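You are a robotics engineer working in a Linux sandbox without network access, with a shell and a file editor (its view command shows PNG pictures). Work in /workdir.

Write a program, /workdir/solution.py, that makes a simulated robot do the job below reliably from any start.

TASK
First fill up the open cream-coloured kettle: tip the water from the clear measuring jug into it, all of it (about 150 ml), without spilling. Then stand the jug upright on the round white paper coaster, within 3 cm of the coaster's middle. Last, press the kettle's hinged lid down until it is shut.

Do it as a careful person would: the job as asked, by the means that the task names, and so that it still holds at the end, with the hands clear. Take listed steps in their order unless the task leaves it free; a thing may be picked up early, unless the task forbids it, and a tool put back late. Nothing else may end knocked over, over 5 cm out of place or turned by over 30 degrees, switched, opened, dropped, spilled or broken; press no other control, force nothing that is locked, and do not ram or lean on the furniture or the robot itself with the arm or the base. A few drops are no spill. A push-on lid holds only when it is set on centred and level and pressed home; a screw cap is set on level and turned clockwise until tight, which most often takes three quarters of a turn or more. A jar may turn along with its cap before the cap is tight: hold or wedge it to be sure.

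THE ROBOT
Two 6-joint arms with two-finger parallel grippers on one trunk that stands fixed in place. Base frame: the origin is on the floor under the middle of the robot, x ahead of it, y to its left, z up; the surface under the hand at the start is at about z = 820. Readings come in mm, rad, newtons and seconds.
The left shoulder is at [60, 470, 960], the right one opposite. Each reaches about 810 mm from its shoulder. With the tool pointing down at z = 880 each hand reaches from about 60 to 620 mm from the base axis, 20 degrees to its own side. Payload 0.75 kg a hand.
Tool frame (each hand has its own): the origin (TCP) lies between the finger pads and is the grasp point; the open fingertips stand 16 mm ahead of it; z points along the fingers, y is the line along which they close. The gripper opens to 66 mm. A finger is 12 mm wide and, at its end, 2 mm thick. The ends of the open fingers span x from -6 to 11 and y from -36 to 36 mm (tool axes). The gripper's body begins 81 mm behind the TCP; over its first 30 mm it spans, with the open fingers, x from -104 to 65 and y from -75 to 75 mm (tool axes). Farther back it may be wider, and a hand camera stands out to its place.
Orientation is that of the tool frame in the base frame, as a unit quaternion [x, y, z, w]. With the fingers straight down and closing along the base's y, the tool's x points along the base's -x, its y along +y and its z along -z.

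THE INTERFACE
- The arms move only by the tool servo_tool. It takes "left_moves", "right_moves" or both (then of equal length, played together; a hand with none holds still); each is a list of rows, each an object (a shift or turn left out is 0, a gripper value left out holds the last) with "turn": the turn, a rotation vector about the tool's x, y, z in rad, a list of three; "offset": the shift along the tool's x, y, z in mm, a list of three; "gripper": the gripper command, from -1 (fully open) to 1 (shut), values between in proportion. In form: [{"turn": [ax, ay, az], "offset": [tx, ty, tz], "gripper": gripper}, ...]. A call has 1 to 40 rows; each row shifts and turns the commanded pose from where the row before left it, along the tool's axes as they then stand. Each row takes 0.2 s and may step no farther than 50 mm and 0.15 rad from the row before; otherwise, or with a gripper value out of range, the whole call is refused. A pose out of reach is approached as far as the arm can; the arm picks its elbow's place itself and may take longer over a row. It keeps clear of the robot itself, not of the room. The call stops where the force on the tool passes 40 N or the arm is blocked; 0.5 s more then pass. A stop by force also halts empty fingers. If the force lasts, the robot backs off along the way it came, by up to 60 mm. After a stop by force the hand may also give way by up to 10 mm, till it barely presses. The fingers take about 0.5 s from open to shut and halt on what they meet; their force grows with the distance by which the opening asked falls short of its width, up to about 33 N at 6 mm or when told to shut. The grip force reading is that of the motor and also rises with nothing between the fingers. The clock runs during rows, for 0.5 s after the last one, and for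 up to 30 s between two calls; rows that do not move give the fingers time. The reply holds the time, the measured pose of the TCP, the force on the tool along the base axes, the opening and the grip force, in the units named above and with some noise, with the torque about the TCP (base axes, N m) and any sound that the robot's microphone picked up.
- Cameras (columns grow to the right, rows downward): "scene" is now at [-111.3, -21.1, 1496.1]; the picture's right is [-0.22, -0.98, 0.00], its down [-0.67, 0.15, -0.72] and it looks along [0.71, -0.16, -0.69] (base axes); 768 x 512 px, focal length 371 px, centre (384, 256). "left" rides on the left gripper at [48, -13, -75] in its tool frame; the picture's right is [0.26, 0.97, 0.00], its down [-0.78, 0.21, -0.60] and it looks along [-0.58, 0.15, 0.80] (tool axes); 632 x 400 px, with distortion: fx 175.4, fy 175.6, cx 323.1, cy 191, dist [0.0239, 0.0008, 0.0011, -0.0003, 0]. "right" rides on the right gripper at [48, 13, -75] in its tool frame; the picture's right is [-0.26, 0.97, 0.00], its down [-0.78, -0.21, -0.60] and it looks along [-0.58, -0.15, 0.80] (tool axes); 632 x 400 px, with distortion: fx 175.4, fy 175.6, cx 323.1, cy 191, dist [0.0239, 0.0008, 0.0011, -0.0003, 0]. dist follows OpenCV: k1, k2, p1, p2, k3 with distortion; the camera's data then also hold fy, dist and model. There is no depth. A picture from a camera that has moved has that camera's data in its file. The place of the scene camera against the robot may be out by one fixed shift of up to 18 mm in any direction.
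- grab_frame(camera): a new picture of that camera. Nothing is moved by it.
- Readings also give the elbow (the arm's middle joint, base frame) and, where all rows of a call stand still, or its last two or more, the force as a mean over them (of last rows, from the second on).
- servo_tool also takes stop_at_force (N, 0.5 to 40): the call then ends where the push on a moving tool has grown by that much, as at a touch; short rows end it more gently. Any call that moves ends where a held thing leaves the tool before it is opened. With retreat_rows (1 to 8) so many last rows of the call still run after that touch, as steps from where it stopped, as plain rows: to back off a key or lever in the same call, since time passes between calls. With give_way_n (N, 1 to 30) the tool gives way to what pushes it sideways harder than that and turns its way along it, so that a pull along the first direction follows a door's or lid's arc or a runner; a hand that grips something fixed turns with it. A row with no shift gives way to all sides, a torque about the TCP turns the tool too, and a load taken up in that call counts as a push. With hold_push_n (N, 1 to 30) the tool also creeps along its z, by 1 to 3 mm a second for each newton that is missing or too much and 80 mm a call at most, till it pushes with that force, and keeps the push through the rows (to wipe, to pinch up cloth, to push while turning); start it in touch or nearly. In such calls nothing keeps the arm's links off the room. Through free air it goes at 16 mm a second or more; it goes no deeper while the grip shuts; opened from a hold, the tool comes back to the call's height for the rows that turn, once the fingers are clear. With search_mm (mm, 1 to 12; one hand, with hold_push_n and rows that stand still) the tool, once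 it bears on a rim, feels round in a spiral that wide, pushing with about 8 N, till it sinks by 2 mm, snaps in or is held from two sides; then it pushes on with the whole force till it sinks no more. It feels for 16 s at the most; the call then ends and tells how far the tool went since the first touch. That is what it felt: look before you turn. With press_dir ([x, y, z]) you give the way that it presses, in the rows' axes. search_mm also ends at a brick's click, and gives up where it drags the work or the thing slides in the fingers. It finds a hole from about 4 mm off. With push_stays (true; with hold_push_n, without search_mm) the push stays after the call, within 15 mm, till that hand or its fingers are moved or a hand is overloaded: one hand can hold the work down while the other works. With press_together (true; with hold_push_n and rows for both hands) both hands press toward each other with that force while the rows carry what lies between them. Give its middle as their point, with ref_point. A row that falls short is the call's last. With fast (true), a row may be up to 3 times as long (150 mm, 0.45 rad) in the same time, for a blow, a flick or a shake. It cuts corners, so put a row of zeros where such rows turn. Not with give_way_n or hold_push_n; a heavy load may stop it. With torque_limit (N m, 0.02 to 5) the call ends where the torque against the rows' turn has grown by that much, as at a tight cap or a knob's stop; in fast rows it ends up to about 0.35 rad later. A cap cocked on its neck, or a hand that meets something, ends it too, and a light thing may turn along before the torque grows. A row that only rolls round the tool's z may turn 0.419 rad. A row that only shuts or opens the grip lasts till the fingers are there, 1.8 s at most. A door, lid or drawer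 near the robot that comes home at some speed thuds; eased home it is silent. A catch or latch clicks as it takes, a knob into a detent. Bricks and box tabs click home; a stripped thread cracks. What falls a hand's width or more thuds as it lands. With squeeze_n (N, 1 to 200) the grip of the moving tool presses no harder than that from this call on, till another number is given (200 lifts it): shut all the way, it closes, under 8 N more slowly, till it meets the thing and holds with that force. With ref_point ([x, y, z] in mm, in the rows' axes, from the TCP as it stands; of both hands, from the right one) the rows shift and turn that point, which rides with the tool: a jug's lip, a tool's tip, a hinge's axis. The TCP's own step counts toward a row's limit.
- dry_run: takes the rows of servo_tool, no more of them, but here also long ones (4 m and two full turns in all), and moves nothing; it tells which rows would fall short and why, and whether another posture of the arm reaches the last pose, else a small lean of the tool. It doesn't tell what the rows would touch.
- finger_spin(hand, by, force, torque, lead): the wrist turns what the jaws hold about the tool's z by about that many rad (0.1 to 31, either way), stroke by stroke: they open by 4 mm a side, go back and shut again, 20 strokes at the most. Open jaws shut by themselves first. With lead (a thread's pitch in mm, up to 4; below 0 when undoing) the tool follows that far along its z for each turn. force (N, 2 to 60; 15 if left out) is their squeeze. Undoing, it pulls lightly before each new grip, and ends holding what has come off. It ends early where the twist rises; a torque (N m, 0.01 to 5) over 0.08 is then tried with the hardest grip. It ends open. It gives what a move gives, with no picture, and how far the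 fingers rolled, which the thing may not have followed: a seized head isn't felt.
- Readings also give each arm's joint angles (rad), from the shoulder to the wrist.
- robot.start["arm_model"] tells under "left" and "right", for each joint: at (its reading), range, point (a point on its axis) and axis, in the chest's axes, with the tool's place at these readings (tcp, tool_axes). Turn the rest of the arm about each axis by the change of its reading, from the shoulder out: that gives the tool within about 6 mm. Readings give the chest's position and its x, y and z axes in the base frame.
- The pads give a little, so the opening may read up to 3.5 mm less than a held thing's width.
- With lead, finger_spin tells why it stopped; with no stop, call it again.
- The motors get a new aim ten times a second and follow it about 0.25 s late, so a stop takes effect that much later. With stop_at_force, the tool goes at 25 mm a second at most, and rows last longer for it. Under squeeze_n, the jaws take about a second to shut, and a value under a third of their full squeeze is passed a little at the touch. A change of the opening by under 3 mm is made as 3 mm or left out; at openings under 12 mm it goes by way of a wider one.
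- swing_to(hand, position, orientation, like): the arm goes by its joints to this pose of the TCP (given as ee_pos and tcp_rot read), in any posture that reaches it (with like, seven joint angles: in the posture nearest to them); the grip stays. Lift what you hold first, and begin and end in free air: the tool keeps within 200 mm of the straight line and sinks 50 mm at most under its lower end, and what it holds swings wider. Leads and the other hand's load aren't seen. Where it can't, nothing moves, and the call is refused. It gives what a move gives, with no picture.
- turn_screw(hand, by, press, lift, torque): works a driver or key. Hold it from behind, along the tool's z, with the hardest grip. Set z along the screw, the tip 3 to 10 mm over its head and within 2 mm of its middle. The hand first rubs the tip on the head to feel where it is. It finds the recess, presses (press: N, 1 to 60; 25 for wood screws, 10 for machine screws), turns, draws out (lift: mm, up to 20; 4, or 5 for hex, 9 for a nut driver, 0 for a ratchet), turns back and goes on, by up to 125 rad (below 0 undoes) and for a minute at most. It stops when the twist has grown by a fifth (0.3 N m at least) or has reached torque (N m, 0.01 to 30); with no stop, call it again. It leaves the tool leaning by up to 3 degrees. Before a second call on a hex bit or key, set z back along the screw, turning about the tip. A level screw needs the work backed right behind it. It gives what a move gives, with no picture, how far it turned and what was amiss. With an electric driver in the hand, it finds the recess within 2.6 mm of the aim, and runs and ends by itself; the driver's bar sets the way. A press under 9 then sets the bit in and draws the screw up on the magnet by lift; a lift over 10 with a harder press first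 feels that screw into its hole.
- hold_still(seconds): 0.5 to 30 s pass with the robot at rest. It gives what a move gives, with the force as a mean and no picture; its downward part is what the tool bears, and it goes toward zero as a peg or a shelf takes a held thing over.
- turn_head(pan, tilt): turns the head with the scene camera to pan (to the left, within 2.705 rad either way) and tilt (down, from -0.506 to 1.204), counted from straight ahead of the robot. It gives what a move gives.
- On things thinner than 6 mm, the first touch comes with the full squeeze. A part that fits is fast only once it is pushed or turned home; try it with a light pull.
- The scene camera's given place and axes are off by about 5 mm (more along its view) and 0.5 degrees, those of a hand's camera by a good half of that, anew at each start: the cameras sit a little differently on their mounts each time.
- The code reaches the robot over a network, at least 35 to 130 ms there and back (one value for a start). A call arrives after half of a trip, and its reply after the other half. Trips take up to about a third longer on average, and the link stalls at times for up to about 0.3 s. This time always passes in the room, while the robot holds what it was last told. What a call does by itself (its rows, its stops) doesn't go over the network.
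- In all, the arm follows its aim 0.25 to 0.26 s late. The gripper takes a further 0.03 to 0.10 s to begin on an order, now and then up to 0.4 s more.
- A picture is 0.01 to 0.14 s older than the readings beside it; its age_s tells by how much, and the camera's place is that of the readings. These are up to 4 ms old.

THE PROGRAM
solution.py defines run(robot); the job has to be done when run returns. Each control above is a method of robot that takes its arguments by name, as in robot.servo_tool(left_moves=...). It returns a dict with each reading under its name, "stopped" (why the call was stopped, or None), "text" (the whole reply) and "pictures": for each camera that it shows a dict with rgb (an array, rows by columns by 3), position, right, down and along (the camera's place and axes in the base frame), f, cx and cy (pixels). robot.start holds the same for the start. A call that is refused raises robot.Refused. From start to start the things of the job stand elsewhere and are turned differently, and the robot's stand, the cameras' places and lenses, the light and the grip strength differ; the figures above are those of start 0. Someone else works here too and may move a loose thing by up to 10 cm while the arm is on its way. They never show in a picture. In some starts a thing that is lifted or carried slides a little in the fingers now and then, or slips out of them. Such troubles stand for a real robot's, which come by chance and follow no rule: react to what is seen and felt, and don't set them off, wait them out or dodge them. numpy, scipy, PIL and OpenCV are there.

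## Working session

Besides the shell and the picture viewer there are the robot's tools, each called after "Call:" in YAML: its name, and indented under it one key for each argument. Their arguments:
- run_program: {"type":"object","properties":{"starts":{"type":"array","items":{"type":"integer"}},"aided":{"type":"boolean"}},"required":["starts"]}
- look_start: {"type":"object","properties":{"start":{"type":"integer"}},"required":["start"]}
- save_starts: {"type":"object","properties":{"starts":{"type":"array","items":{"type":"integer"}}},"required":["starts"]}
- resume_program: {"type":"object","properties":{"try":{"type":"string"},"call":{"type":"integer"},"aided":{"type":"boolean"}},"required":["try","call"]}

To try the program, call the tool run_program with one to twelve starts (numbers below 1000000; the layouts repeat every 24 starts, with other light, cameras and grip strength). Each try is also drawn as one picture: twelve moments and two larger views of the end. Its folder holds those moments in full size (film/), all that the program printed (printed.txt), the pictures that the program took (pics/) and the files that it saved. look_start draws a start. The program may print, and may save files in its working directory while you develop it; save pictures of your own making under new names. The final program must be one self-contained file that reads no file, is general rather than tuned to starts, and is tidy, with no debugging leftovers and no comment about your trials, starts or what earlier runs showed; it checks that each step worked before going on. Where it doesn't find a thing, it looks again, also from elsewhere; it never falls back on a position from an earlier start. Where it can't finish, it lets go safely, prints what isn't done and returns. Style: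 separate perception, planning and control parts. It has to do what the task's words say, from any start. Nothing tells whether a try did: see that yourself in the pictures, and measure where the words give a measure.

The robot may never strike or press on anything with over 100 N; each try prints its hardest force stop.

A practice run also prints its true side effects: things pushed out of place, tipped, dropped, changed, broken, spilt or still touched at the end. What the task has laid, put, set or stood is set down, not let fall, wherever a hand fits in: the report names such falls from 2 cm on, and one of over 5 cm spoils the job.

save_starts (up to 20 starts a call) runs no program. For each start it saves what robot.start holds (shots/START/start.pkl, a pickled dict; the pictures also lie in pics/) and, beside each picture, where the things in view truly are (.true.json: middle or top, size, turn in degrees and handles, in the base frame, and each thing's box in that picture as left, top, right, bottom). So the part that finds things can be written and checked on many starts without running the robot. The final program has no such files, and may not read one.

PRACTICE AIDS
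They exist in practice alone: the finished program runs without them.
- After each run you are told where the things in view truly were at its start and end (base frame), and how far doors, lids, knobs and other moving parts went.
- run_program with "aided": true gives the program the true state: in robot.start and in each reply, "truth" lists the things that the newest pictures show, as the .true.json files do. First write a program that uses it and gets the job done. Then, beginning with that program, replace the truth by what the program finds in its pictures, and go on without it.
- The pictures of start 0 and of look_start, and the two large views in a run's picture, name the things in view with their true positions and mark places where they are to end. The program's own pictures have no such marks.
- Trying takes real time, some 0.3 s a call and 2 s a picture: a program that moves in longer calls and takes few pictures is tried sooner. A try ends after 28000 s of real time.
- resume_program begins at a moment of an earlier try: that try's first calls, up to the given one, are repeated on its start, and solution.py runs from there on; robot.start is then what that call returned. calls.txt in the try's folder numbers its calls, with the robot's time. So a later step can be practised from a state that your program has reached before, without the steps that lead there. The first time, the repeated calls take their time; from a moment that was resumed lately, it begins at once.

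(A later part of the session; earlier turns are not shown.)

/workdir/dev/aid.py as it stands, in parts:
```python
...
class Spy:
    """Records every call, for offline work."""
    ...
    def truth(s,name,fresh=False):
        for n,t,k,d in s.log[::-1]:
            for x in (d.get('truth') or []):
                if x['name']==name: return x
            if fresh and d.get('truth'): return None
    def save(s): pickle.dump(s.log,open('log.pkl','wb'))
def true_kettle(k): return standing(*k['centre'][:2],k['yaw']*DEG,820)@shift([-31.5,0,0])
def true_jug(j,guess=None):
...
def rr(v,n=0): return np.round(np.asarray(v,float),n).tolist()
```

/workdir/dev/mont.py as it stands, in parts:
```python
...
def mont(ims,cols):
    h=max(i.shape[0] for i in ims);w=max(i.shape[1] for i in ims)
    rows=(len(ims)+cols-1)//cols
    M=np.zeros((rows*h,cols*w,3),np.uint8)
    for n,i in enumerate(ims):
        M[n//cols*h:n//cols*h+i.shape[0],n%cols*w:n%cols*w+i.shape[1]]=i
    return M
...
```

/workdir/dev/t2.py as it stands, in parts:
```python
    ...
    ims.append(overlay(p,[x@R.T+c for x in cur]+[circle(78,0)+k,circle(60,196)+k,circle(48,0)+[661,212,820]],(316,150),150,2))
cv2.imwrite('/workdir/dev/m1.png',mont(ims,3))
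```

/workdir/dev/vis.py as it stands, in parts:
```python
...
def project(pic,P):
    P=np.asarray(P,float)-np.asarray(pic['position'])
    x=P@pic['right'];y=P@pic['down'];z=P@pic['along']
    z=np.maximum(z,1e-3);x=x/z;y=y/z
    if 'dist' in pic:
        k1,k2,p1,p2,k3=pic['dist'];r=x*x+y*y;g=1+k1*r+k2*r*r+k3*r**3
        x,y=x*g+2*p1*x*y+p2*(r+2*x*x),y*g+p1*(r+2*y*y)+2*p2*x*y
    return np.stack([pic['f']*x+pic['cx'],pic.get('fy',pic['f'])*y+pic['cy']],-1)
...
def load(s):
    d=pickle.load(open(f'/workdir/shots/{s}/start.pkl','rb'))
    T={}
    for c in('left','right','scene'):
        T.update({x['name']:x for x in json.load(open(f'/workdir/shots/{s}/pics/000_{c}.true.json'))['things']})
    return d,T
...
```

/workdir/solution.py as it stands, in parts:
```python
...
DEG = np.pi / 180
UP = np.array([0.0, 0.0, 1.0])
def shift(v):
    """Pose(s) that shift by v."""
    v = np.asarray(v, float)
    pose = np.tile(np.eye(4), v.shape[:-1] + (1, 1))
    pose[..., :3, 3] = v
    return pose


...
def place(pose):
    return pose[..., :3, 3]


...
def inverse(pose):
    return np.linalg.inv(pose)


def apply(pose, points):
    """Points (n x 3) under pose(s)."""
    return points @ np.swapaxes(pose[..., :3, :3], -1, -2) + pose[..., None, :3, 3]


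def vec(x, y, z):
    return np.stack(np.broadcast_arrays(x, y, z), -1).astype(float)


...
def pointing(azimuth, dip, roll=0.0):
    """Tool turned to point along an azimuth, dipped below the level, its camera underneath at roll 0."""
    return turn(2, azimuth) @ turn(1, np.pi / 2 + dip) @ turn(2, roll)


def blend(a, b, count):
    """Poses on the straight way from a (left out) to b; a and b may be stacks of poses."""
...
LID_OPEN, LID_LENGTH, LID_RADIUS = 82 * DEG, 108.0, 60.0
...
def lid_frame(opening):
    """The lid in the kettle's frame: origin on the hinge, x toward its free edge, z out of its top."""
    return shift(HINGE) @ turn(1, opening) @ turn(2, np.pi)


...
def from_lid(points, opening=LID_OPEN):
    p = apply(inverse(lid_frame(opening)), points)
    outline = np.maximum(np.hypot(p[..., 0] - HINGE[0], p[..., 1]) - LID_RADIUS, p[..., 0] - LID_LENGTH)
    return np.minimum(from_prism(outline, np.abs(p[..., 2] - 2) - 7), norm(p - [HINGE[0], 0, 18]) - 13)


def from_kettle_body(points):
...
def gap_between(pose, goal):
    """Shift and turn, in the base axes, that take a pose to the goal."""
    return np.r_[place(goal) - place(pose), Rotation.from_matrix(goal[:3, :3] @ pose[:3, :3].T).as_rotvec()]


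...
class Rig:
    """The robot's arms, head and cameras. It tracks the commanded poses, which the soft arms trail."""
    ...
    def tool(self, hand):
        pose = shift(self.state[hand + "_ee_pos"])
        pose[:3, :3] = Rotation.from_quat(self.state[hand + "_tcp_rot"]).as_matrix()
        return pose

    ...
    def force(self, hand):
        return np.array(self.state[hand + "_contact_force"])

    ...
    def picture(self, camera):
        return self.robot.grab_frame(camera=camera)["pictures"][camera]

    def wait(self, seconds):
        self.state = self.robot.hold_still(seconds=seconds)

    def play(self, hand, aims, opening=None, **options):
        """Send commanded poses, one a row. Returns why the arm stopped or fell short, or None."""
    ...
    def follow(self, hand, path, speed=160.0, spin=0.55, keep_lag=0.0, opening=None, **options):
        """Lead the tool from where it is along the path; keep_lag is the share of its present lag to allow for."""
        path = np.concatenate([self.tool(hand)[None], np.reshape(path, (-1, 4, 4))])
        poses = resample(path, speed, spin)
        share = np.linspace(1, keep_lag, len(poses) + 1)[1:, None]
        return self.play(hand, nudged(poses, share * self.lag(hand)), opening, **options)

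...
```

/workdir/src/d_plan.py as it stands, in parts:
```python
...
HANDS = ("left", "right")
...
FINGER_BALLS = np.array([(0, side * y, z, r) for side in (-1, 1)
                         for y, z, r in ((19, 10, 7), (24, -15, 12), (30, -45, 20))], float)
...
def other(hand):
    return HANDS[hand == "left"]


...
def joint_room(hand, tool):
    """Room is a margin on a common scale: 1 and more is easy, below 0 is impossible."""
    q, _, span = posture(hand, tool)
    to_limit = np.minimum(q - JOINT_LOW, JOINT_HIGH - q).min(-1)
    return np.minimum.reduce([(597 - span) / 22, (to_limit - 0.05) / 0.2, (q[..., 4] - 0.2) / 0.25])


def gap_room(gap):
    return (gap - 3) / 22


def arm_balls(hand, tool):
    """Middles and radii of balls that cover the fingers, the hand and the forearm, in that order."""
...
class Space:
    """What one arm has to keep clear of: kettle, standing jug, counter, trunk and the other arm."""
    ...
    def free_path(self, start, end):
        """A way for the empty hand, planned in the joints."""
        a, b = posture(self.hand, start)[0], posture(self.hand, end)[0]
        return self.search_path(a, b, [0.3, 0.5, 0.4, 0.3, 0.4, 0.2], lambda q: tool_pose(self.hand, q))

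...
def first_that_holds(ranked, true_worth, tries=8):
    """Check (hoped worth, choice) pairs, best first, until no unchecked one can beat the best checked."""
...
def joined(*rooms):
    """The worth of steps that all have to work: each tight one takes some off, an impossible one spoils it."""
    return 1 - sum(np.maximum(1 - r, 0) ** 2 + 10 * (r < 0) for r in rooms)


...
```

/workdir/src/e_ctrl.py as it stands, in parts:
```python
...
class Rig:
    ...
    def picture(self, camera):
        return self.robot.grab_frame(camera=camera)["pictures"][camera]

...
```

Call:
run_program:
  starts: [2]
  aided: true

```text
start 2: the program ran to its end; ended at 78 s after 68 calls; force stops 0; side effects: none; picture: runs/005_start2/film.png
truly, at the start (base frame, mm): measuring jug middle [270.0, 165.0, 892.0], turned -90.0 degrees; kettle middle [377.0, -82.0, 918.0], turned 19.0 degrees; right coaster top [479.0, 226.0, 820.0], turned 112.0 degrees; kettle lid middle [397.0, -74.0, 1076.0], turned to 81.8 degrees (shut 0.0, open 82.0); cleaning cloth middle [347.0, 398.0, 823.0], its own corners [[237.0, 513.0, 823.0], [231.0, 295.0, 823.0], [451.0, 288.0, 823.0], [457.0, 506.0, 823.0]], 100% lying open; mug middle [530.0, 490.0, 867.0], turned -20.0 degrees; mirror cloth middle [347.0, 658.0, 823.0], its own corners [[237.0, 773.0, 823.0], [230.0, 556.0, 823.0], [450.0, 548.0, 823.0], [457.0, 765.0, 823.0]], 100% lying open; spent reed middle [650.0, -452.0, 917.0], turned -90.0 degrees
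truly, at the end (base frame, mm): measuring jug middle [470.0, 227.0, 893.0], turned 179.0 degrees; kettle middle [377.0, -82.0, 918.0], turned 19.0 degrees; right coaster top [479.0, 226.0, 820.0], turned 112.0 degrees; kettle lid middle [397.0, -74.0, 1076.0], turned to 81.8 degrees (shut 0.0, open 82.0); cleaning cloth middle [347.0, 398.0, 823.0], its own corners [[237.0, 513.0, 823.0], [231.0, 295.0, 823.0], [451.0, 288.0, 823.0], [457.0, 506.0, 823.0]], 100% lying open; mug middle [530.0, 490.0, 867.0], turned -20.0 degrees; mirror cloth middle [347.0, 658.0, 823.0], its own corners [[237.0, 773.0, 823.0], [230.0, 556.0, 823.0], [450.0, 548.0, 823.0], [457.0, 765.0, 823.0]], 100% lying open; spent reed middle [650.0, -452.0, 917.0], turned -90.0 degrees; paper coaster middle [479.0, 226.0, 820.0], turned 92.0 degrees
truly, parts that move: kettle lid turns from 0 (shut) to 82 (open) degrees: 81.8 at the start, 81.8 to 81.8 on the way, 81.8 at the end; kettle switch turns from 0 (shut) to 14 (open) degrees: 0 at the start, 0 to 0 on the way, 0 at the end; hair dryer switch slides from 0 (shut) to 16 (open) mm: -0 at the start, -0 to -0 on the way, -0 at the end; make-up mirror arm turns from 0 (shut) to 60 (open) degrees: 60 at the start, 60 to 60 on the way, 60 at the end; make-up mirror turns from 0 (shut) to 35 (open) degrees: -0 at the start, -0 to -0 on the way, -0 at the end
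.7, 1.5, 12.1, -1.6, 0.7, -0.1] F [-11.0, 16.0, -10.0] w 6.2 30.2
      true-read at tcp [-1.1, 1.4, -0.4, -1.1, 2.4, 1.9] lip [-7.0, 2.0, -5.0] tilt 68.0
      lip in kettle frame [-16.0, 10.0, 252.0]
tip72 left t 36.6 err [0.8, -0.3, 0.2, -0.4, -0.2, 0.0] lag [1.9, 1.7, 11.9, -1.2, 0.9, -0.1] F [-11.0, 15.0, -9.0] w 6.2 30.2
      true-read at tcp [-0.8, 1.0, -1.0, -0.5, 2.1, 2.0] lip [-6.0, 3.0, -4.0] tilt 74.0
      lip in kettle frame [-13.0, 9.0, 252.0]
tip78 left t 38.7 err [-0.4, -0.6, 1.3, 0.1, 0.1, -0.1] lag [2.3, 2.3, 10.6, -1.3, 0.8, -0.1] F [-12.0, 16.0, -10.0] w 6.2 30.0
      true-read at tcp [-1.7, 0.7, -0.8, -0.0, 2.1, 0.8] lip [-7.0, 2.0, -3.0] tilt 80.0
      lip in kettle frame [-17.0, 9.0, 253.0]
tip84 left t 40.9 err [0.7, -0.5, 1.0, -0.0, -0.1, 0.1] lag [1.6, 2.8, 9.6, -1.3, 0.9, -0.1] F [-12.0, 15.0, -8.0] w 6.2 30.2
      true-read at tcp [-0.8, 0.5, -0.7, 0.0, 2.1, 0.1] lip [-7.0, 1.0, -3.0] tilt 86.0
      lip in kettle frame [-14.0, 8.0, 253.0]
tip90 left t 43.0 err [-0.7, -0.7, 0.7, -0.0, 0.0, 0.0] lag [2.3, 3.5, 8.9, -1.3, 0.9, -0.2] F [-14.0, 16.0, -8.0] w 6.0 30.0
      true-read at tcp [-0.8, 0.8, -1.1, -0.2, 1.9, -0.5] lip [-6.0, -0.0, -2.0] tilt 92.0
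      lip in kettle frame [-16.0, 9.0, 252.0]
tip96 left t 45.2 err [0.1, 0.9, -0.5, -0.1, 0.1, 0.1] lag [2.2, 2.6, 9.3, -1.1, 0.8, -0.2] F [-16.0, 16.0, -10.0] w 6.0 29.8
      true-read at tcp [-0.5, 2.8, -0.8, 0.5, 1.7, 5.4] lip [-6.0, 6.0, -1.0] tilt 98.0
      lip in kettle frame [-13.0, 17.0, 251.0]
tip102 left t 47.4 err [0.4, -1.1, -0.5, 0.1, -0.2, 0.0] lag [1.7, 3.7, 9.8, -1.2, 1.0, -0.2] F [-16.0, 16.0, -10.0] w 6.0 29.9
      true-read at tcp [-0.6, 1.7, -1.4, 0.6, 2.3, 2.8] lip [-8.0, 4.0, -2.0] tilt 104.0
      lip in kettle frame [-17.0, 7.0, 250.0]
carry room 1.7653625549026644
above left t 63.2 err [-6.3, 2.9, 12.5, -1.0, 0.8, -0.4] lag [5.1, 1.0, 1.0, -0.4, -1.0, 0.5] F [-13.0, 1.0, 2.0] w 5.5 29.4
above left t 65.9 err [1.8, 0.2, 0.1, -0.0, -0.3, 0.1] lag [1.0, -1.2, 0.3, -0.3, -0.4, 0.1] F [-8.0, 3.0, 3.0] w 5.5 30.1
      true-read at tcp [-0.4, 6.1, -1.1, -2.4, 2.0, -0.9] lip [1.0, 5.0, -7.0] tilt 3.0
down left t 68.3 err [1.6, -1.2, 5.9, 0.1, -1.6, -0.3] lag [-1.6, 1.2, -5.9, -0.1, 1.6, 0.3] F [2.0, -2.0, 8.0] w 5.5 29.8
      true-read at tcp [-1.6, 5.3, -0.9, 0.1, 0.6, -0.5] lip [-1.0, 4.0, -3.0] tilt 1.0
open left t 70.8 err [1.3, -1.1, 5.8, 0.2, -1.7, -0.5] lag [-1.3, 1.1, -5.8, -0.2, 1.7, 0.5] F [1.0, 0.0, -2.0] w 36.4 0.0
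   stands [2.0, 1.0, 0.0]
```

```bash
cd /workdir; head -30 runs/005_start2/printed.txt | cut -c1-170; cat > dev/show.py <<'E'
import sys;from vis import *
# show.py run out cols zoom R tag:cam ...
run,out,cols,Z,R=sys.argv[1:6];Z=float(Z);R=int(R)
import glob
L=pickle.load(open(glob.glob(f'/workdir/runs/{run}_*/log.pkl')[0],'rb'));ims=[]
for spec in sys.argv[6:]:
    tag,cam,*r=spec.split(':')
    ps=[(d['pictures'][cam],d) for n,t,k,d in L if t==tag and cam in d.get('pictures',{})]
    p,d=ps[int(r[0]) if r else 0];im=p['rgb'][:,:,::-1]
    if R:
        k=[x for x in L[0][3]['truth'] if x['name']=='kettle'][0]
        c=project(p,np.array(k['centre'])+[0,0,140]);im=cv2.getRectSubPix(np.ascontiguousarray(im),(2*R,2*R),tuple(map(float,c)))
    im=cv2.resize(im,None,fx=Z,fy=Z,interpolation=cv2.INTER_CUBIC);cv2.putText(im,spec,(5,20),0,0.6,(0,255,255),1);ims.append(im)
cv2.imwrite('/workdir/dev/'+out,mont(ims,int(cols)))
E
cd dev; python3 show.py 005 m1.png 4 2 100 tip45:right tip60:right tip66:right tip72:right tip78:right tip84:right tip96:right end:right tip45:scene tip66:scene tip78:scene end:scene
```

```text
free room 1.343307798548369
pre left t 6.1 err [1.2, 0.3, 0.3, 0.1, -0.6, 0.5] lag [-1.2, -0.3, -0.3, -0.1, 0.6, -0.5] F [-1.0, -3.0, 6.0] w 36.0 0.1
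   moved [0.0, 0.0, 0.0] 0.0
mid left t 8.0 err [-1.0, 0.2, 0.8, -0.1, -0.2, -0.2] lag [-0.2, -0.5, -1.2, 0.1, 0.8, -0.2] F [-1.0, -3.0, 5.0] w 36.0 0.1
mid left t 8.0 err [-1.0, 0.2, 0.8, -0.1, -0.2, -0.2] lag [-0.2, -0.5, -1.2, 0.1, 0.8, -0.2] F [-1.0, -3.0, 5.0] w 36.0 0.1
at left t 9.9 err [0.1, 1.2, -1.2, 0.5, 0.0, -0.1] lag [-0.3, -1.7, -0.0, -0.4, 0.8, -0.2] F [-1.0, 7.0, 5.0] w 36.0 0.1
shut left t 11.6 err [0.2, 1.2, -1.5, 0.6, 0.1, -0.1] lag [-0.4, -1.7, 0.3, -0.6, 0.7, -0.2] F [-1.0, 8.0, 4.0] w 8.1 30.1
      true-read at tcp [-0.2, -2.3, 2.2, -0.5, -0.1, 0.1] lip [-0.0, -2.0, 1.0] tilt 0.0
lift left t 13.8 err [0.5, 3.3, -5.2, 1.8, 0.1, 0.1] lag [-0.5, -3.3, 20.2, -1.8, -0.1, -0.1] F [2.0, -0.0, -14.0] w 8.3 30.0
      true-read at tcp [-0.4, -1.7, 1.5, -4.8, -0.5, -1.3] lip [3.0, 2.0, -13.0] tilt 3.0
pour -20.0 [-15.  10. 251.] 28.322243622680055
room 1.3141667776922505
entry left t 20.8 err [-2.7, -3.2, 5.0, -0.0, -0.7, 0.1] lag [2.5, 1.5, 5.1, -0.9, 0.6, -0.2] F [-1.0, -1.0, 3.0] w 6.2 29.8
entry left t 22.0 err [0.7, -0.6, -1.3, -0.1, 0.1, -0.2] lag [1.8, 2.1, 6.5, -0.8, 0.5, 0.0] F [-1.0, -1.0, 3.0] w 6.2 30.5
observer [347.0, -263.0, 1156.0] 1.6478635034961377
tip45 left t 27.4 err [1.1, -0.5, -4.3, 0.5, 0.5, -0.2] lag [0.2, 2.5, 12.6, -1.5, -0.1, 0.1] F [-2.0, 6.0, -3.0] w 6.2 29.8
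      true-read at tcp [-1.2, 1.5, -0.6, -0.9, 2.6, 0.7] lip [-5.0, 2.0, -7.0] tilt 48.0
      lip in kettle frame [-19.0, 13.0, 253.0]
tip55 left t 30.2 err [-2.4, 1.3, -0.1, 0.1, -0.4, -0.1] lag [2.6, 1.2, 12.7, -1.6, 0.3, 0.2] F [-9.0, 15.0, -8.0] w 6.2 29.4
      true-read at tcp [-1.0, 1.4, -1.2, -1.4, 2.3, 2.0] lip [-6.0, 3.0, -7.0] tilt 57.0
      lip in kettle frame [-16.0, 13.0, 257.0]
tip60 left t 32.2 err [0.5, -1.3, -0.4, -0.1, -0.3, 0.0] lag [2.0, 2.5, 13.1, -1.5, 0.6, 0.2] F [-11.0, 15.0, -9.0] w 6.2 29.9
      true-read at tcp [-1.0, 1.8, -0.3, -1.2, 2.3, 2.4] lip [-6.0, 4.0, -5.0] tilt 62.0
      lip in kettle frame [-14.0, 9.0, 253.0]
tip66 left t 34.4 err [-0.7, 1.0, 0.9, 0.1, -0.1, 0.3] lag [2.7, 1.5, 12.1, -1.6, 0.7, -0.1] F [-11.0, 16.0, -10.0] w 6.2 30.2
      true-read at tcp [-1.1, 1.4, -0.4, -1.1, 2.4, 1.9] lip [-7.0, 2.0, -5.0] tilt 68.0
      lip in kettle frame [-16.0, 10.0, 252.0]
tip72 left t 36.6 err [0.8, -0.3, 0.2, -0.4, -0.2, 0.0] lag [1.9, 1.7, 11.9, -1.2, 0.9, -0.1] F [-11.0, 15.0, -9.0] w 6.2 30.2
      true-read at tcp [-0.8, 1.0, -1.0, -0.5, 2.1, 2.0] lip [-6.0, 3.0, -4.0] tilt 74.0
      lip in kettle frame [-13.0, 9.0, 252.0]
```

View /workdir/dev/m1.png

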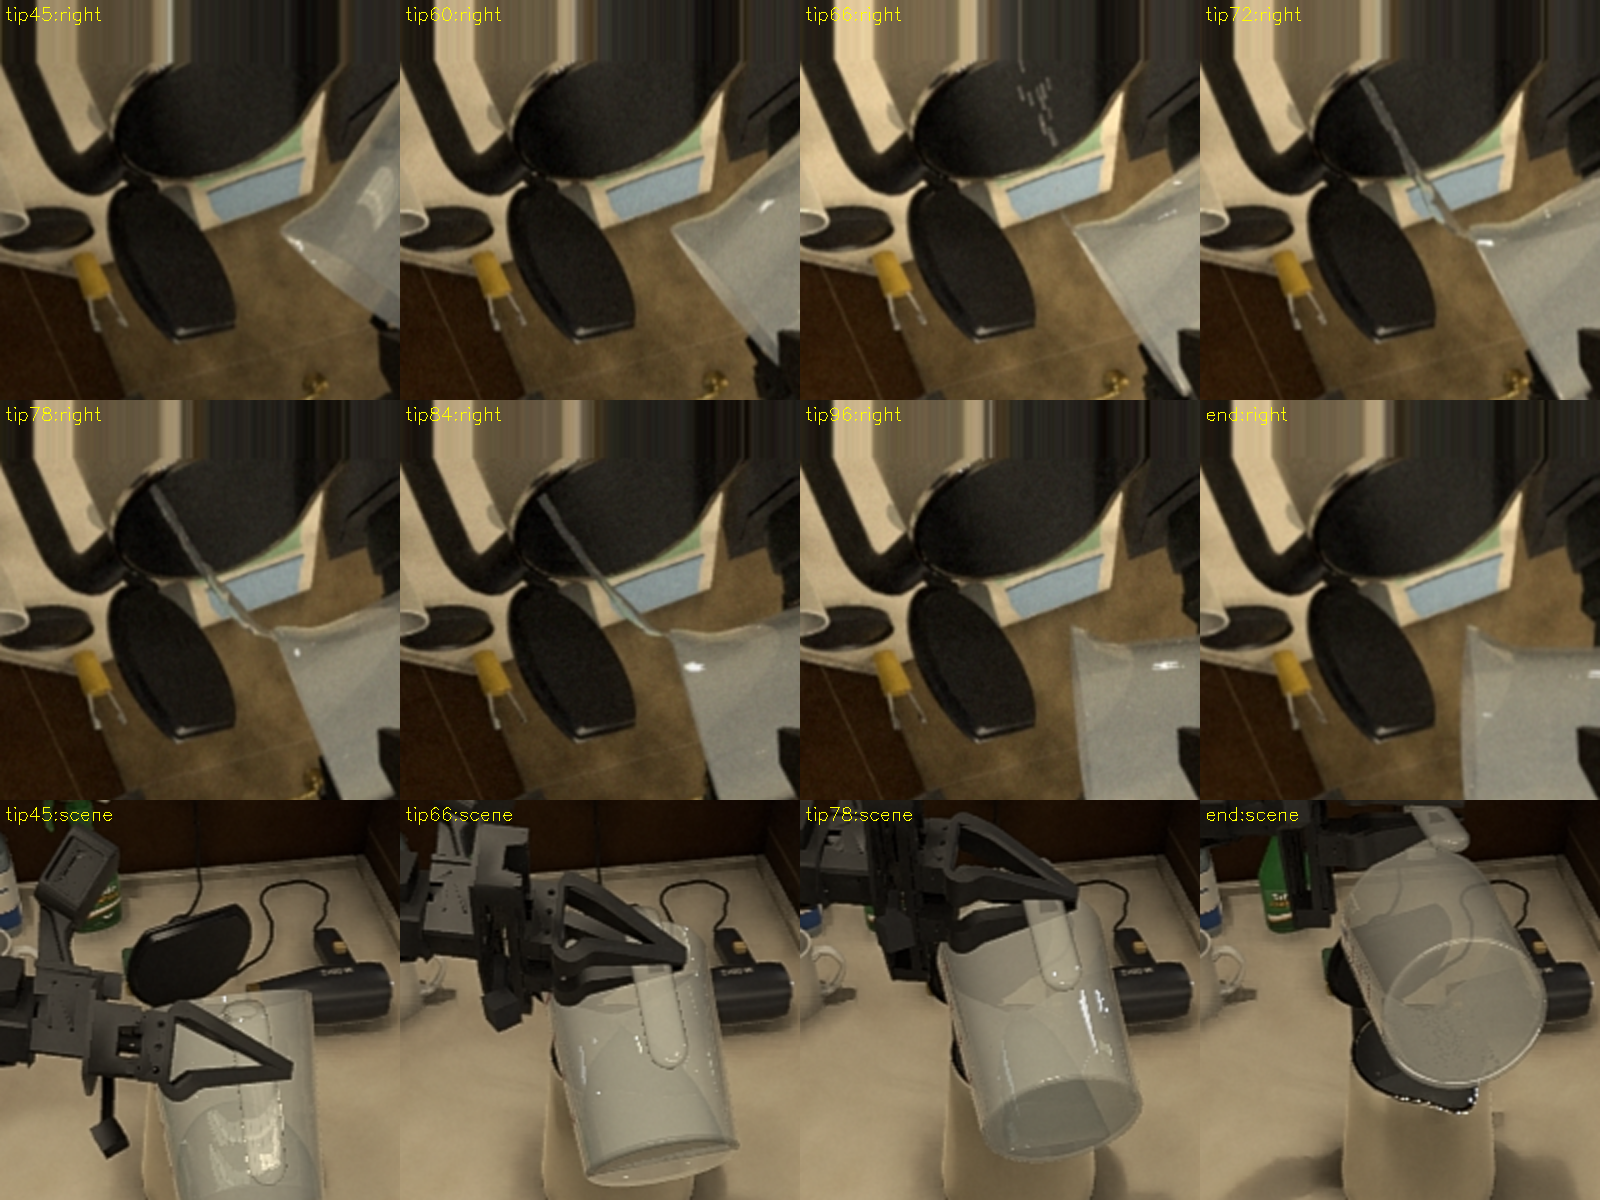

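```bash
cd /workdir; cat >> src/d_plan.py <<'E'


# ======================================================================================
# Planning: the lid and places to look from
# ======================================================================================

FINGERTIP = 16.0
PUSH_RADIUS, PUSH_SIDE, LID_TOP = 82.0, 32.0, 8.0
PUSH_ANGLES = np.array([108, 95, 82, 70, 55, 40, 25, 12, 0]) * DEG


def lid_push_poses(kettle, orientation, side, openings):
    """Tool poses with the shut fingers' tips on the lid, beside its knob, at these openings of the lid."""
    tips = place(kettle @ lid_frame(openings) @ shift([PUSH_RADIUS, side * PUSH_SIDE, LID_TOP]))
    return shift(tips) @ orientation @ shift([0, 0, -FINGERTIP])


def plan_lid(kettle, jug, tools, opening):
    """Hand, tool orientation and side of the knob for pushing the lid shut, or None."""
    angles = itertools.product(np.arange(-180, 180, 15), (45, 55, 65, 78), (0, 90, 180, -90))
    azimuth, dip, roll = np.array(list(angles)).T * DEG
    orientations = pointing(azimuth, dip, roll)
    openings = np.minimum(PUSH_ANGLES, opening + PUSH_ANGLES[0] - LID_OPEN)
    count, ranked = len(FINGER_BALLS), []
    for hand, side in itertools.product(HANDS, (-1, 1)):
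        poses = lid_push_poses(kettle, orientations[:, None], side, openings)
        balls, radii = arm_balls(hand, poses)
        local = apply(inverse(kettle), balls)
        gap = from_kettle_body(local[..., count:, :]) - radii[count:]
        for i, angle in enumerate(openings):
            gap[:, i] = np.minimum(gap[:, i], from_lid(local[:, i, count:], min(angle, opening)) - radii[count:])
        shaft = apply(inverse(kettle) @ poses[:, 0], vec(0, 0, [10, -15, -40]))
        shaft_gap = (from_lid(shaft, opening) - [6, 10, 18]).min(-1)
        room = np.minimum(joint_room(hand, poses), gap_room(gap.min(-1))).min(-1)
        worth = joined(room - 0.3, gap_room(shaft_gap) + 0.2) - np.cos(dip) / 2 - np.abs(roll) / 30
        ranked += [(worth[i], (hand, orientations[i], side)) for i in np.argsort(-worth)[:4]]

    def way_room(choice):
        hand, orientation, side = choice
        start = shift(40 * UP) @ lid_push_poses(kettle, orientation, side, openings[0])
        return Space(hand, kettle, jug, tools[other(hand)], opening).free_path(tools[hand], start)[1]

    return first_that_holds(ranked, way_room)[1]
E
cat > dev/e4.py <<'E'
def run(robot):
    robot=Spy(robot); rig=Rig(robot)
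    def rep(tag,h,goal):
        robot.tag=tag; rig.picture('scene'); l=robot.truth('kettle lid'); k=robot.truth('kettle')
        print(tag,h,'t',rig.state['clock'],'err',rr(gap_between(goal,rig.tool(h))*[1,1,1,57,57,57],1),'F',rr(rig.force(h)),'lid',l['now'],k['centre'],k['yaw'])
    try:
        rig.picture('scene'); K=true_kettle(robot.truth('kettle')); J=true_jug(robot.truth('measuring jug'))
        h,O,side=plan_lid(K,J,{x:rig.tool(x) for x in HANDS},LID_OPEN); print(h,O[:3,2],side)
        P=lid_push_poses(K,O,side,PUSH_ANGLES); st=shift(40*UP)@P[0]
        path,room=Space(h,K,J).free_path(rig.tool(h),st); print(room)
        rig.follow(h,path,speed=200,spin=0.65,opening=0); rep('st',h,st); rig.picture(h)
        rig.follow(h,P[0],speed=60); rep('p0',h,P[0]); rig.picture(h)
        for a,p in list(zip(PUSH_ANGLES,P))[1:]:
            rig.follow(h,p,speed=35,keep_lag=0); rep('a%d'%round(a/DEG),h,p)
        for dz in (4,8,14,20,30):
            g=shift(-dz*UP)@P[-1]; rig.play(h,blend(rig.aim[h],g,3)); rep('d%d'%dz,h,g)
            if robot.truth('kettle lid')['now']<0.3: break
        rig.follow(h,shift(80*UP)@P[-1],speed=60); rep('up',h,P[-1]); rig.picture(h); rig.wait(2); rep('up2',h,P[-1])
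    finally:
        robot.save()
E
cat src/[a-e]_*.py dev/aid.py dev/e4.py > solution.py
```

```text
(no output)
```

Call:
run_program:
  starts: [2]
  aided: true

```text
start 2: the program ran to its end; ended at 28 s after 30 calls; force stops 0; side effects: none; picture: runs/006_start2/film.png
truly, at the start (base frame, mm): measuring jug middle [270.0, 165.0, 892.0], turned -90.0 degrees; kettle middle [377.0, -82.0, 918.0], turned 19.0 degrees; right coaster top [479.0, 226.0, 820.0], turned 112.0 degrees; kettle lid middle [397.0, -74.0, 1076.0], turned to 81.8 degrees (shut 0.0, open 82.0); cleaning cloth middle [347.0, 398.0, 823.0], its own corners [[237.0, 513.0, 823.0], [231.0, 295.0, 823.0], [451.0, 288.0, 823.0], [457.0, 506.0, 823.0]], 100% lying open; mug middle [530.0, 490.0, 867.0], turned -20.0 degrees; mirror cloth middle [347.0, 658.0, 823.0], its own corners [[237.0, 773.0, 823.0], [230.0, 556.0, 823.0], [450.0, 548.0, 823.0], [457.0, 765.0, 823.0]], 100% lying open; spent reed middle [650.0, -452.0, 917.0], turned -90.0 degrees
truly, at the end (base frame, mm): measuring jug middle [270.0, 165.0, 892.0], turned -90.0 degrees; kettle middle [377.0, -82.0, 918.0], turned 19.0 degrees; right coaster top [479.0, 226.0, 820.0], turned 112.0 degrees; kettle lid middle [350.0, -90.0, 1019.0], turned to -0.0 degrees (shut 0.0, open 82.0); kettle switch middle [431.0, -166.0, 842.0], turned to 0.0 degrees (shut 0.0, open 14.0); cleaning cloth middle [347.0, 398.0, 823.0], its own corners [[237.0, 513.0, 823.0], [231.0, 295.0, 823.0], [451.0, 288.0, 823.0], [457.0, 506.0, 823.0]], 100% lying open; mug middle [530.0, 490.0, 867.0], turned -20.0 degrees; mirror cloth middle [347.0, 658.0, 823.0], its own corners [[237.0, 773.0, 823.0], [230.0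, 556.0, 823.0], [450.0, 548.0, 823.0], [457.0, 765.0, 823.0]], 100% lying open; hair dryer middle [636.0, -255.0, 857.0], turned -90.0 degrees; hair dryer switch middle [657.0, -302.0, 869.0], slid to -0.0 (shut 0.0, open 16.0)
truly, parts that move: kettle lid turns from 0 (shut) to 82 (open) degrees: 81.8 at the start, -0 to 81.8 on the way, -0 at the end; kettle switch turns from 0 (shut) to 14 (open) degrees: 0 at the start, 0 to 0 on the way, 0 at the end; hair dryer switch slides from 0 (shut) to 16 (open) mm: -0 at the start, -0 to -0 on the way, -0 at the end; small spray bottle trigger turns from 0 (shut) to 20 (open) degrees: -0 at the start, -0 to -0 on the way, -0 at the end
right [ 0.10938165  0.40821789 -0.90630779] 1
0.6912204663784057
st right t 4.4 err [0.6, -3.0, -1.9, -1.0, 0.2, -0.6] F [-22.0, -18.0, -18.0] lid 81.8 [377.0, -82.0, 918.0] 19.0
p0 right t 6.4 err [5.6, 3.1, -21.2, -2.1, 1.6, -0.2] F [25.0, 19.0, 12.0] lid 81.8 [377.0, -82.0, 918.0] 19.0
a95 right t 8.7 err [6.2, 2.9, -18.4, -1.8, 1.2, 0.1] F [22.0, 17.0, 11.0] lid 79.3 [377.0, -82.0, 918.0] 19.0
a82 right t 10.8 err [5.5, 2.7, -17.9, -1.8, 1.4, 0.1] F [20.0, 16.0, 11.0] lid 2.8 [377.0, -82.0, 918.0] 19.0
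a70 right t 12.7 err [4.9, 3.0, -16.3, -1.7, 1.3, -0.1] F [18.0, 15.0, 10.0] lid 2.8 [377.0, -82.0, 918.0] 19.0
a55 right t 14.6 err [3.7, 2.2, -15.1, -1.6, 1.2, 0.1] F [17.0, 15.0, 8.0] lid 2.8 [377.0, -82.0, 918.0] 19.0
a40 right t 16.4 err [5.1, 2.0, -14.9, -1.6, 1.1, -0.1] F [16.0, 13.0, 7.0] lid 2.8 [377.0, -82.0, 918.0] 19.0
a25 right t 18.1 err [4.0, 2.2, -13.1, -1.6, 1.0, -0.1] F [15.0, 12.0, 6.0] lid 2.8 [377.0, -82.0, 918.0] 19.0
a12 right t 19.6 err [2.8, 1.0, -11.2, -1.4, 0.8, -0.3] F [14.0, 12.0, 6.0] lid 2.6 [377.0, -82.0, 918.0] 19.0
     NOTE 22 None ['heard: click']
a0 right t 21.1 err [4.6, 0.9, 1.9, -0.1, -0.8, -0.5] F [14.0, 12.0, 13.0] lid -0.0 [377.0, -82.0, 918.0] 19.0
d4 right t 22.4 err [4.5, 0.8, 5.8, 0.4, -1.1, -0.5] F [13.0, 12.0, 17.0] lid -0.0 [377.0, -82.0, 918.0] 19.0
up right t 24.8 err [-1.2, -1.1, 74.9, -0.7, -0.0, 0.1] F [-11.0, -10.0, -10.0] lid -0.0 [377.0, -82.0, 918.0] 19.0
up2 right t 27.5 err [-0.9, -0.9, 75.7, -0.6, -0.1, 0.1] F [-9.0, -8.0, -8.0] lid -0.0 [377.0, -82.0, 918.0] 19.0
```

```bash
cd /workdir && ls -la . src dev runs && wc -l src/* dev/* && cat src/a_geom.py src/b_shapes.py
```

```text
.:
total 68
drwxr-xr-x  8 agent agent  4096 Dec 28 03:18 .
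drwxr-xr-x 22 root  root   4096 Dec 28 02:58 ..
drwxr-xr-x  2 agent agent  4096 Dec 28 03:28 dev
drwxr-xr-x  2 agent agent  4096 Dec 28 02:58 pics
drwxr-xr-x  6 agent agent  4096 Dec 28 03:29 runs
drwxr-xr-x 42 agent agent  4096 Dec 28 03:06 shots
-rw-r--r--  1 agent agent 35162 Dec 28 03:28 solution.py
drwxr-xr-x  2 agent agent  4096 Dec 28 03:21 src
drwxr-xr-x  3 agent agent  4096 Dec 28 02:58 start0

dev:
total 10340
drwxr-xr-x 2 agent agent    4096 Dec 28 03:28 .
drwxr-xr-x 8 agent agent    4096 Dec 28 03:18 ..
-rw-r--r-- 1 agent agent    1628 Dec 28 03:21 aid.py
-rw-r--r-- 1 agent agent     684 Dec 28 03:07 crop.py
-rw-r--r-- 1 agent agent    1158 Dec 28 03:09 e1.py
-rw-r--r-- 1 agent agent    1648 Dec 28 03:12 e2.py
-rw-r--r-- 1 agent agent    5043 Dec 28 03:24 e3.py
-rw-r--r-- 1 agent agent    1305 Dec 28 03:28 e4.py
-rw-r--r-- 1 agent agent    1262 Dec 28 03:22 feas.py
-rw-r--r-- 1 agent agent    3318 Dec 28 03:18 kin.py
-rw-r--r-- 1 agent agent     510 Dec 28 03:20 ld.py
-rw-r--r-- 1 agent agent 2356682 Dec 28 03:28 m1.png
-rw-r--r-- 1 agent agent 1830092 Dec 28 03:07 m2.png
-rw-r--r-- 1 agent agent 3151475 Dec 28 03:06 m3.png
-rw-r--r-- 1 agent agent 3152304 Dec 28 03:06 m4.png
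-rw-r--r-- 1 agent agent     596 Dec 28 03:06 mont.py
-rw-r--r-- 1 agent agent     807 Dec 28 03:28 show.py
-rw-r--r-- 1 agent agent     831 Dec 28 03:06 summ.py
-rw-r--r-- 1 agent agent     839 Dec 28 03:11 t1.py
-rw-r--r-- 1 agent agent     772 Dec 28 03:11 t2.py
-rw-r--r-- 1 agent agent     803 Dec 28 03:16 t3.py
-rw-r--r-- 1 agent agent     614 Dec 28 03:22 t4.py
-rw-r--r-- 1 agent agent    1915 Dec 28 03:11 vis.py
-rw-r--r-- 1 agent agent    4463 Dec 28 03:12 xlib.py

runs:
total 24
drwxr-xr-x 6 agent agent 4096 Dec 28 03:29 .
drwxr-xr-x 8 agent agent 4096 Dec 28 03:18 ..
drwxr-xr-x 4 agent agent 4096 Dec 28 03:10 003_start0
drwxr-xr-x 4 agent agent 4096 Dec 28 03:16 004_start2
drwxr-xr-x 4 agent agent 4096 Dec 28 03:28 005_start2
drwxr-xr-x 4 agent agent 4096 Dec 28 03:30 006_start2

src:
total 48
drwxr-xr-x 2 agent agent  4096 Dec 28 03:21 .
drwxr-xr-x 8 agent agent  4096 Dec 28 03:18 ..
-rw-r--r-- 1 agent agent  3006 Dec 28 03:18 a_geom.py
-rw-r--r-- 1 agent agent  2950 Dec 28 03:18 b_shapes.py
-rw-r--r-- 1 agent agent 21963 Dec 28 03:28 d_plan.py
-rw-r--r-- 1 agent agent  4310 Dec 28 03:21 e_ctrl.py
     105 src/a_geom.py
      71 src/b_shapes.py
     416 src/d_plan.py
     101 src/e_ctrl.py
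      31 dev/aid.py
      11 dev/crop.py
      18 dev/e1.py
      27 dev/e2.py
      63 dev/e3.py
      20 dev/e4.py
      23 dev/feas.py
      56 dev/kin.py
      11 dev/ld.py
   10655 dev/m1.png
    8218 dev/m2.png
   12824 dev/m3.png
   13567 dev/m4.png
      14 dev/mont.py
      14 dev/show.py
       9 dev/summ.py
      15 dev/t1.py
      15 dev/t2.py
      16 dev/t3.py
      13 dev/t4.py
      38 dev/vis.py
      78 dev/xlib.py
   46429 total
"""Fill the kettle from the measuring jug, stand the jug on the coaster, shut the kettle's lid.

Lengths are in mm and angles in rad; poses are 4 x 4 matrices in the base frame.
The parts are: shapes of the things, perception, planning, control, and the job itself.
"""
import itertools
from collections import namedtuple

import cv2
import numpy as np
from scipy.spatial.transform import Rotation

# ======================================================================================
# Poses
# ======================================================================================

DEG = np.pi / 180
UP = np.array([0.0, 0.0, 1.0])


def shift(v):
    """Pose(s) that shift by v."""
    v = np.asarray(v, float)
    pose = np.tile(np.eye(4), v.shape[:-1] + (1, 1))
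    pose[..., :3, 3] = v
    return pose


def turn(axis, angle):
    """Pose(s) that turn about the axis 0, 1 or 2."""
    angle = np.asarray(angle, float)
    pose = np.tile(np.eye(4), angle.shape + (1, 1))
    i, j = (axis + 1) % 3, (axis + 2) % 3
    pose[..., i, i] = pose[..., j, j] = np.cos(angle)
    pose[..., j, i] = np.sin(angle)
    pose[..., i, j] = -np.sin(angle)
    return pose


def twist(v):
    """Pose(s) from a shift and a rotation vector, six numbers each."""
    v = np.asarray(v, float)
    pose = shift(v[..., :3])
    pose[..., :3, :3] = Rotation.from_rotvec(v[..., 3:].reshape(-1, 3)).as_matrix().reshape(v.shape[:-1] + (3, 3))
    return pose


def untwist(pose):
    rotvec = Rotation.from_matrix(pose[..., :3, :3].reshape(-1, 3, 3)).as_rotvec()
    return np.concatenate([place(pose), rotvec.reshape(pose.shape[:-2] + (3,))], -1)


def place(pose):
    return pose[..., :3, 3]


def heading(pose):
    return np.arctan2(pose[..., 1, 0], pose[..., 0, 0])


def lean(pose):
    return np.arccos(np.clip(pose[..., 2, 2], -1, 1))


def inverse(pose):
    return np.linalg.inv(pose)


def apply(pose, points):
    """Points (n x 3) under pose(s)."""
    return points @ np.swapaxes(pose[..., :3, :3], -1, -2) + pose[..., None, :3, 3]


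def vec(x, y, z):
    return np.stack(np.broadcast_arrays(x, y, z), -1).astype(float)


def toward(azimuth):
    return vec(np.cos(azimuth), np.sin(azimuth), 0)


def norm(v):
    return np.sqrt((v * v).sum(-1))


def wrap(angle):
    return (angle + np.pi) % (2 * np.pi) - np.pi


def standing(x, y, yaw, z):
    return shift(vec(x, y, z)) @ turn(2, yaw)


def pointing(azimuth, dip, roll=0.0):
    """Tool turned to point along an azimuth, dipped below the level, its camera underneath at roll 0."""
    return turn(2, azimuth) @ turn(1, np.pi / 2 + dip) @ turn(2, roll)


def blend(a, b, count):
    """Poses on the straight way from a (left out) to b; a and b may be stacks of poses."""
    share = np.arange(1, count + 1)[:, None] / count
    spin = untwist(inverse(a) @ b)[..., None, :] * share * [0, 0, 0, 1, 1, 1]
    poses = a[..., None, :, :] @ twist(spin)
    poses[..., :3, 3] = place(a)[..., None, :] + share * (place(b) - place(a))[..., None, :]
    return poses


# ======================================================================================
# Shapes of the things
# ======================================================================================

COUNTER = 820.0

# Jug: origin in the middle of its foot, x toward the spout.
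JUG_HEIGHT, JUG_FOOT, JUG_TOP = 145.0, 50.0, 60.0
JUG_LIP = np.array([75.0, 0.0, JUG_HEIGHT])
HANDLE_X, HANDLE_HALF_WIDTH, HANDLE_HALF_THICK = -93.0, 10.0, 4.5

# Kettle: origin in the middle of its foot, x toward the hinge and the handle.
KETTLE_HEIGHT, KETTLE_FOOT, KETTLE_TOP, KETTLE_MOUTH = 196.0, 78.0, 60.0, 56.0
HINGE = np.array([61.5, 0.0, 199.0])
LID_OPEN, LID_LENGTH, LID_RADIUS = 82 * DEG, 108.0, 60.0

COASTER_RADIUS = 48.0


def jug_wall(angle, z):
    """Points on the jug's outer wall, with its drawn-out spout."""
    spout = np.clip(1 - np.abs(wrap(angle)) / 0.7, 0, 1) ** 1.5 * np.clip((z - 95) / (JUG_HEIGHT - 95), 0, 1)
    radius = JUG_FOOT + (JUG_TOP - JUG_FOOT) * z / JUG_HEIGHT + (JUG_LIP[0] - JUG_TOP) * spout
    return vec(radius * np.cos(angle), radius * np.sin(angle), z)


def lid_frame(opening):
    """The lid in the kettle's frame: origin on the hinge, x toward its free edge, z out of its top."""
    return shift(HINGE) @ turn(1, opening) @ turn(2, np.pi)


def from_segment(points, a, b):
    a, b = np.asarray(a, float), np.asarray(b, float)
    along = np.clip((points - a) @ (b - a) / ((b - a) @ (b - a)), 0, 1)
    return norm(points - a - along[..., None] * (b - a))


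def from_prism(across, along):
    """Distance from a solid, given the signed distances from its side and from its ends."""
    return np.hypot(np.maximum(across, 0), np.maximum(along, 0)) + np.minimum(np.maximum(across, along), 0)


def from_cone(points, foot, top, height):
    z = points[..., 2]
    radius = foot + (top - foot) * np.clip(z / height, 0, 1)
    return from_prism(np.hypot(points[..., 0], points[..., 1]) - radius, z - height)


def from_lid(points, opening=LID_OPEN):
    p = apply(inverse(lid_frame(opening)), points)
    outline = np.maximum(np.hypot(p[..., 0] - HINGE[0], p[..., 1]) - LID_RADIUS, p[..., 0] - LID_LENGTH)
    return np.minimum(from_prism(outline, np.abs(p[..., 2] - 2) - 7), norm(p - [HINGE[0], 0, 18]) - 13)


def from_kettle_body(points):
    return np.minimum.reduce([
        from_cone(points, KETTLE_FOOT, KETTLE_TOP, KETTLE_HEIGHT),
        from_segment(points, (-55, 0, 186), (-72, 0, 188)) - 10,
        from_segment(points, (60, 0, 180), (118, 0, 176)) - 15,
        from_segment(points, (126, 0, 170), (126, 0, 55)) - 16,
        from_segment(points, (40, -68, 22), (60, -104, 22)) - 16])


def from_jug(points):
    return np.minimum.reduce([
        from_cone(points, JUG_FOOT, JUG_TOP, JUG_HEIGHT),
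        from_segment(points, (50, 0, 120), (66, 0, 138)) - 10,
        from_segment(points, (-60, 0, 130), (HANDLE_X, 0, 128)) - 10,
        from_segment(points, (HANDLE_X, 0, 128), (HANDLE_X, 0, 35)) - 10])
```

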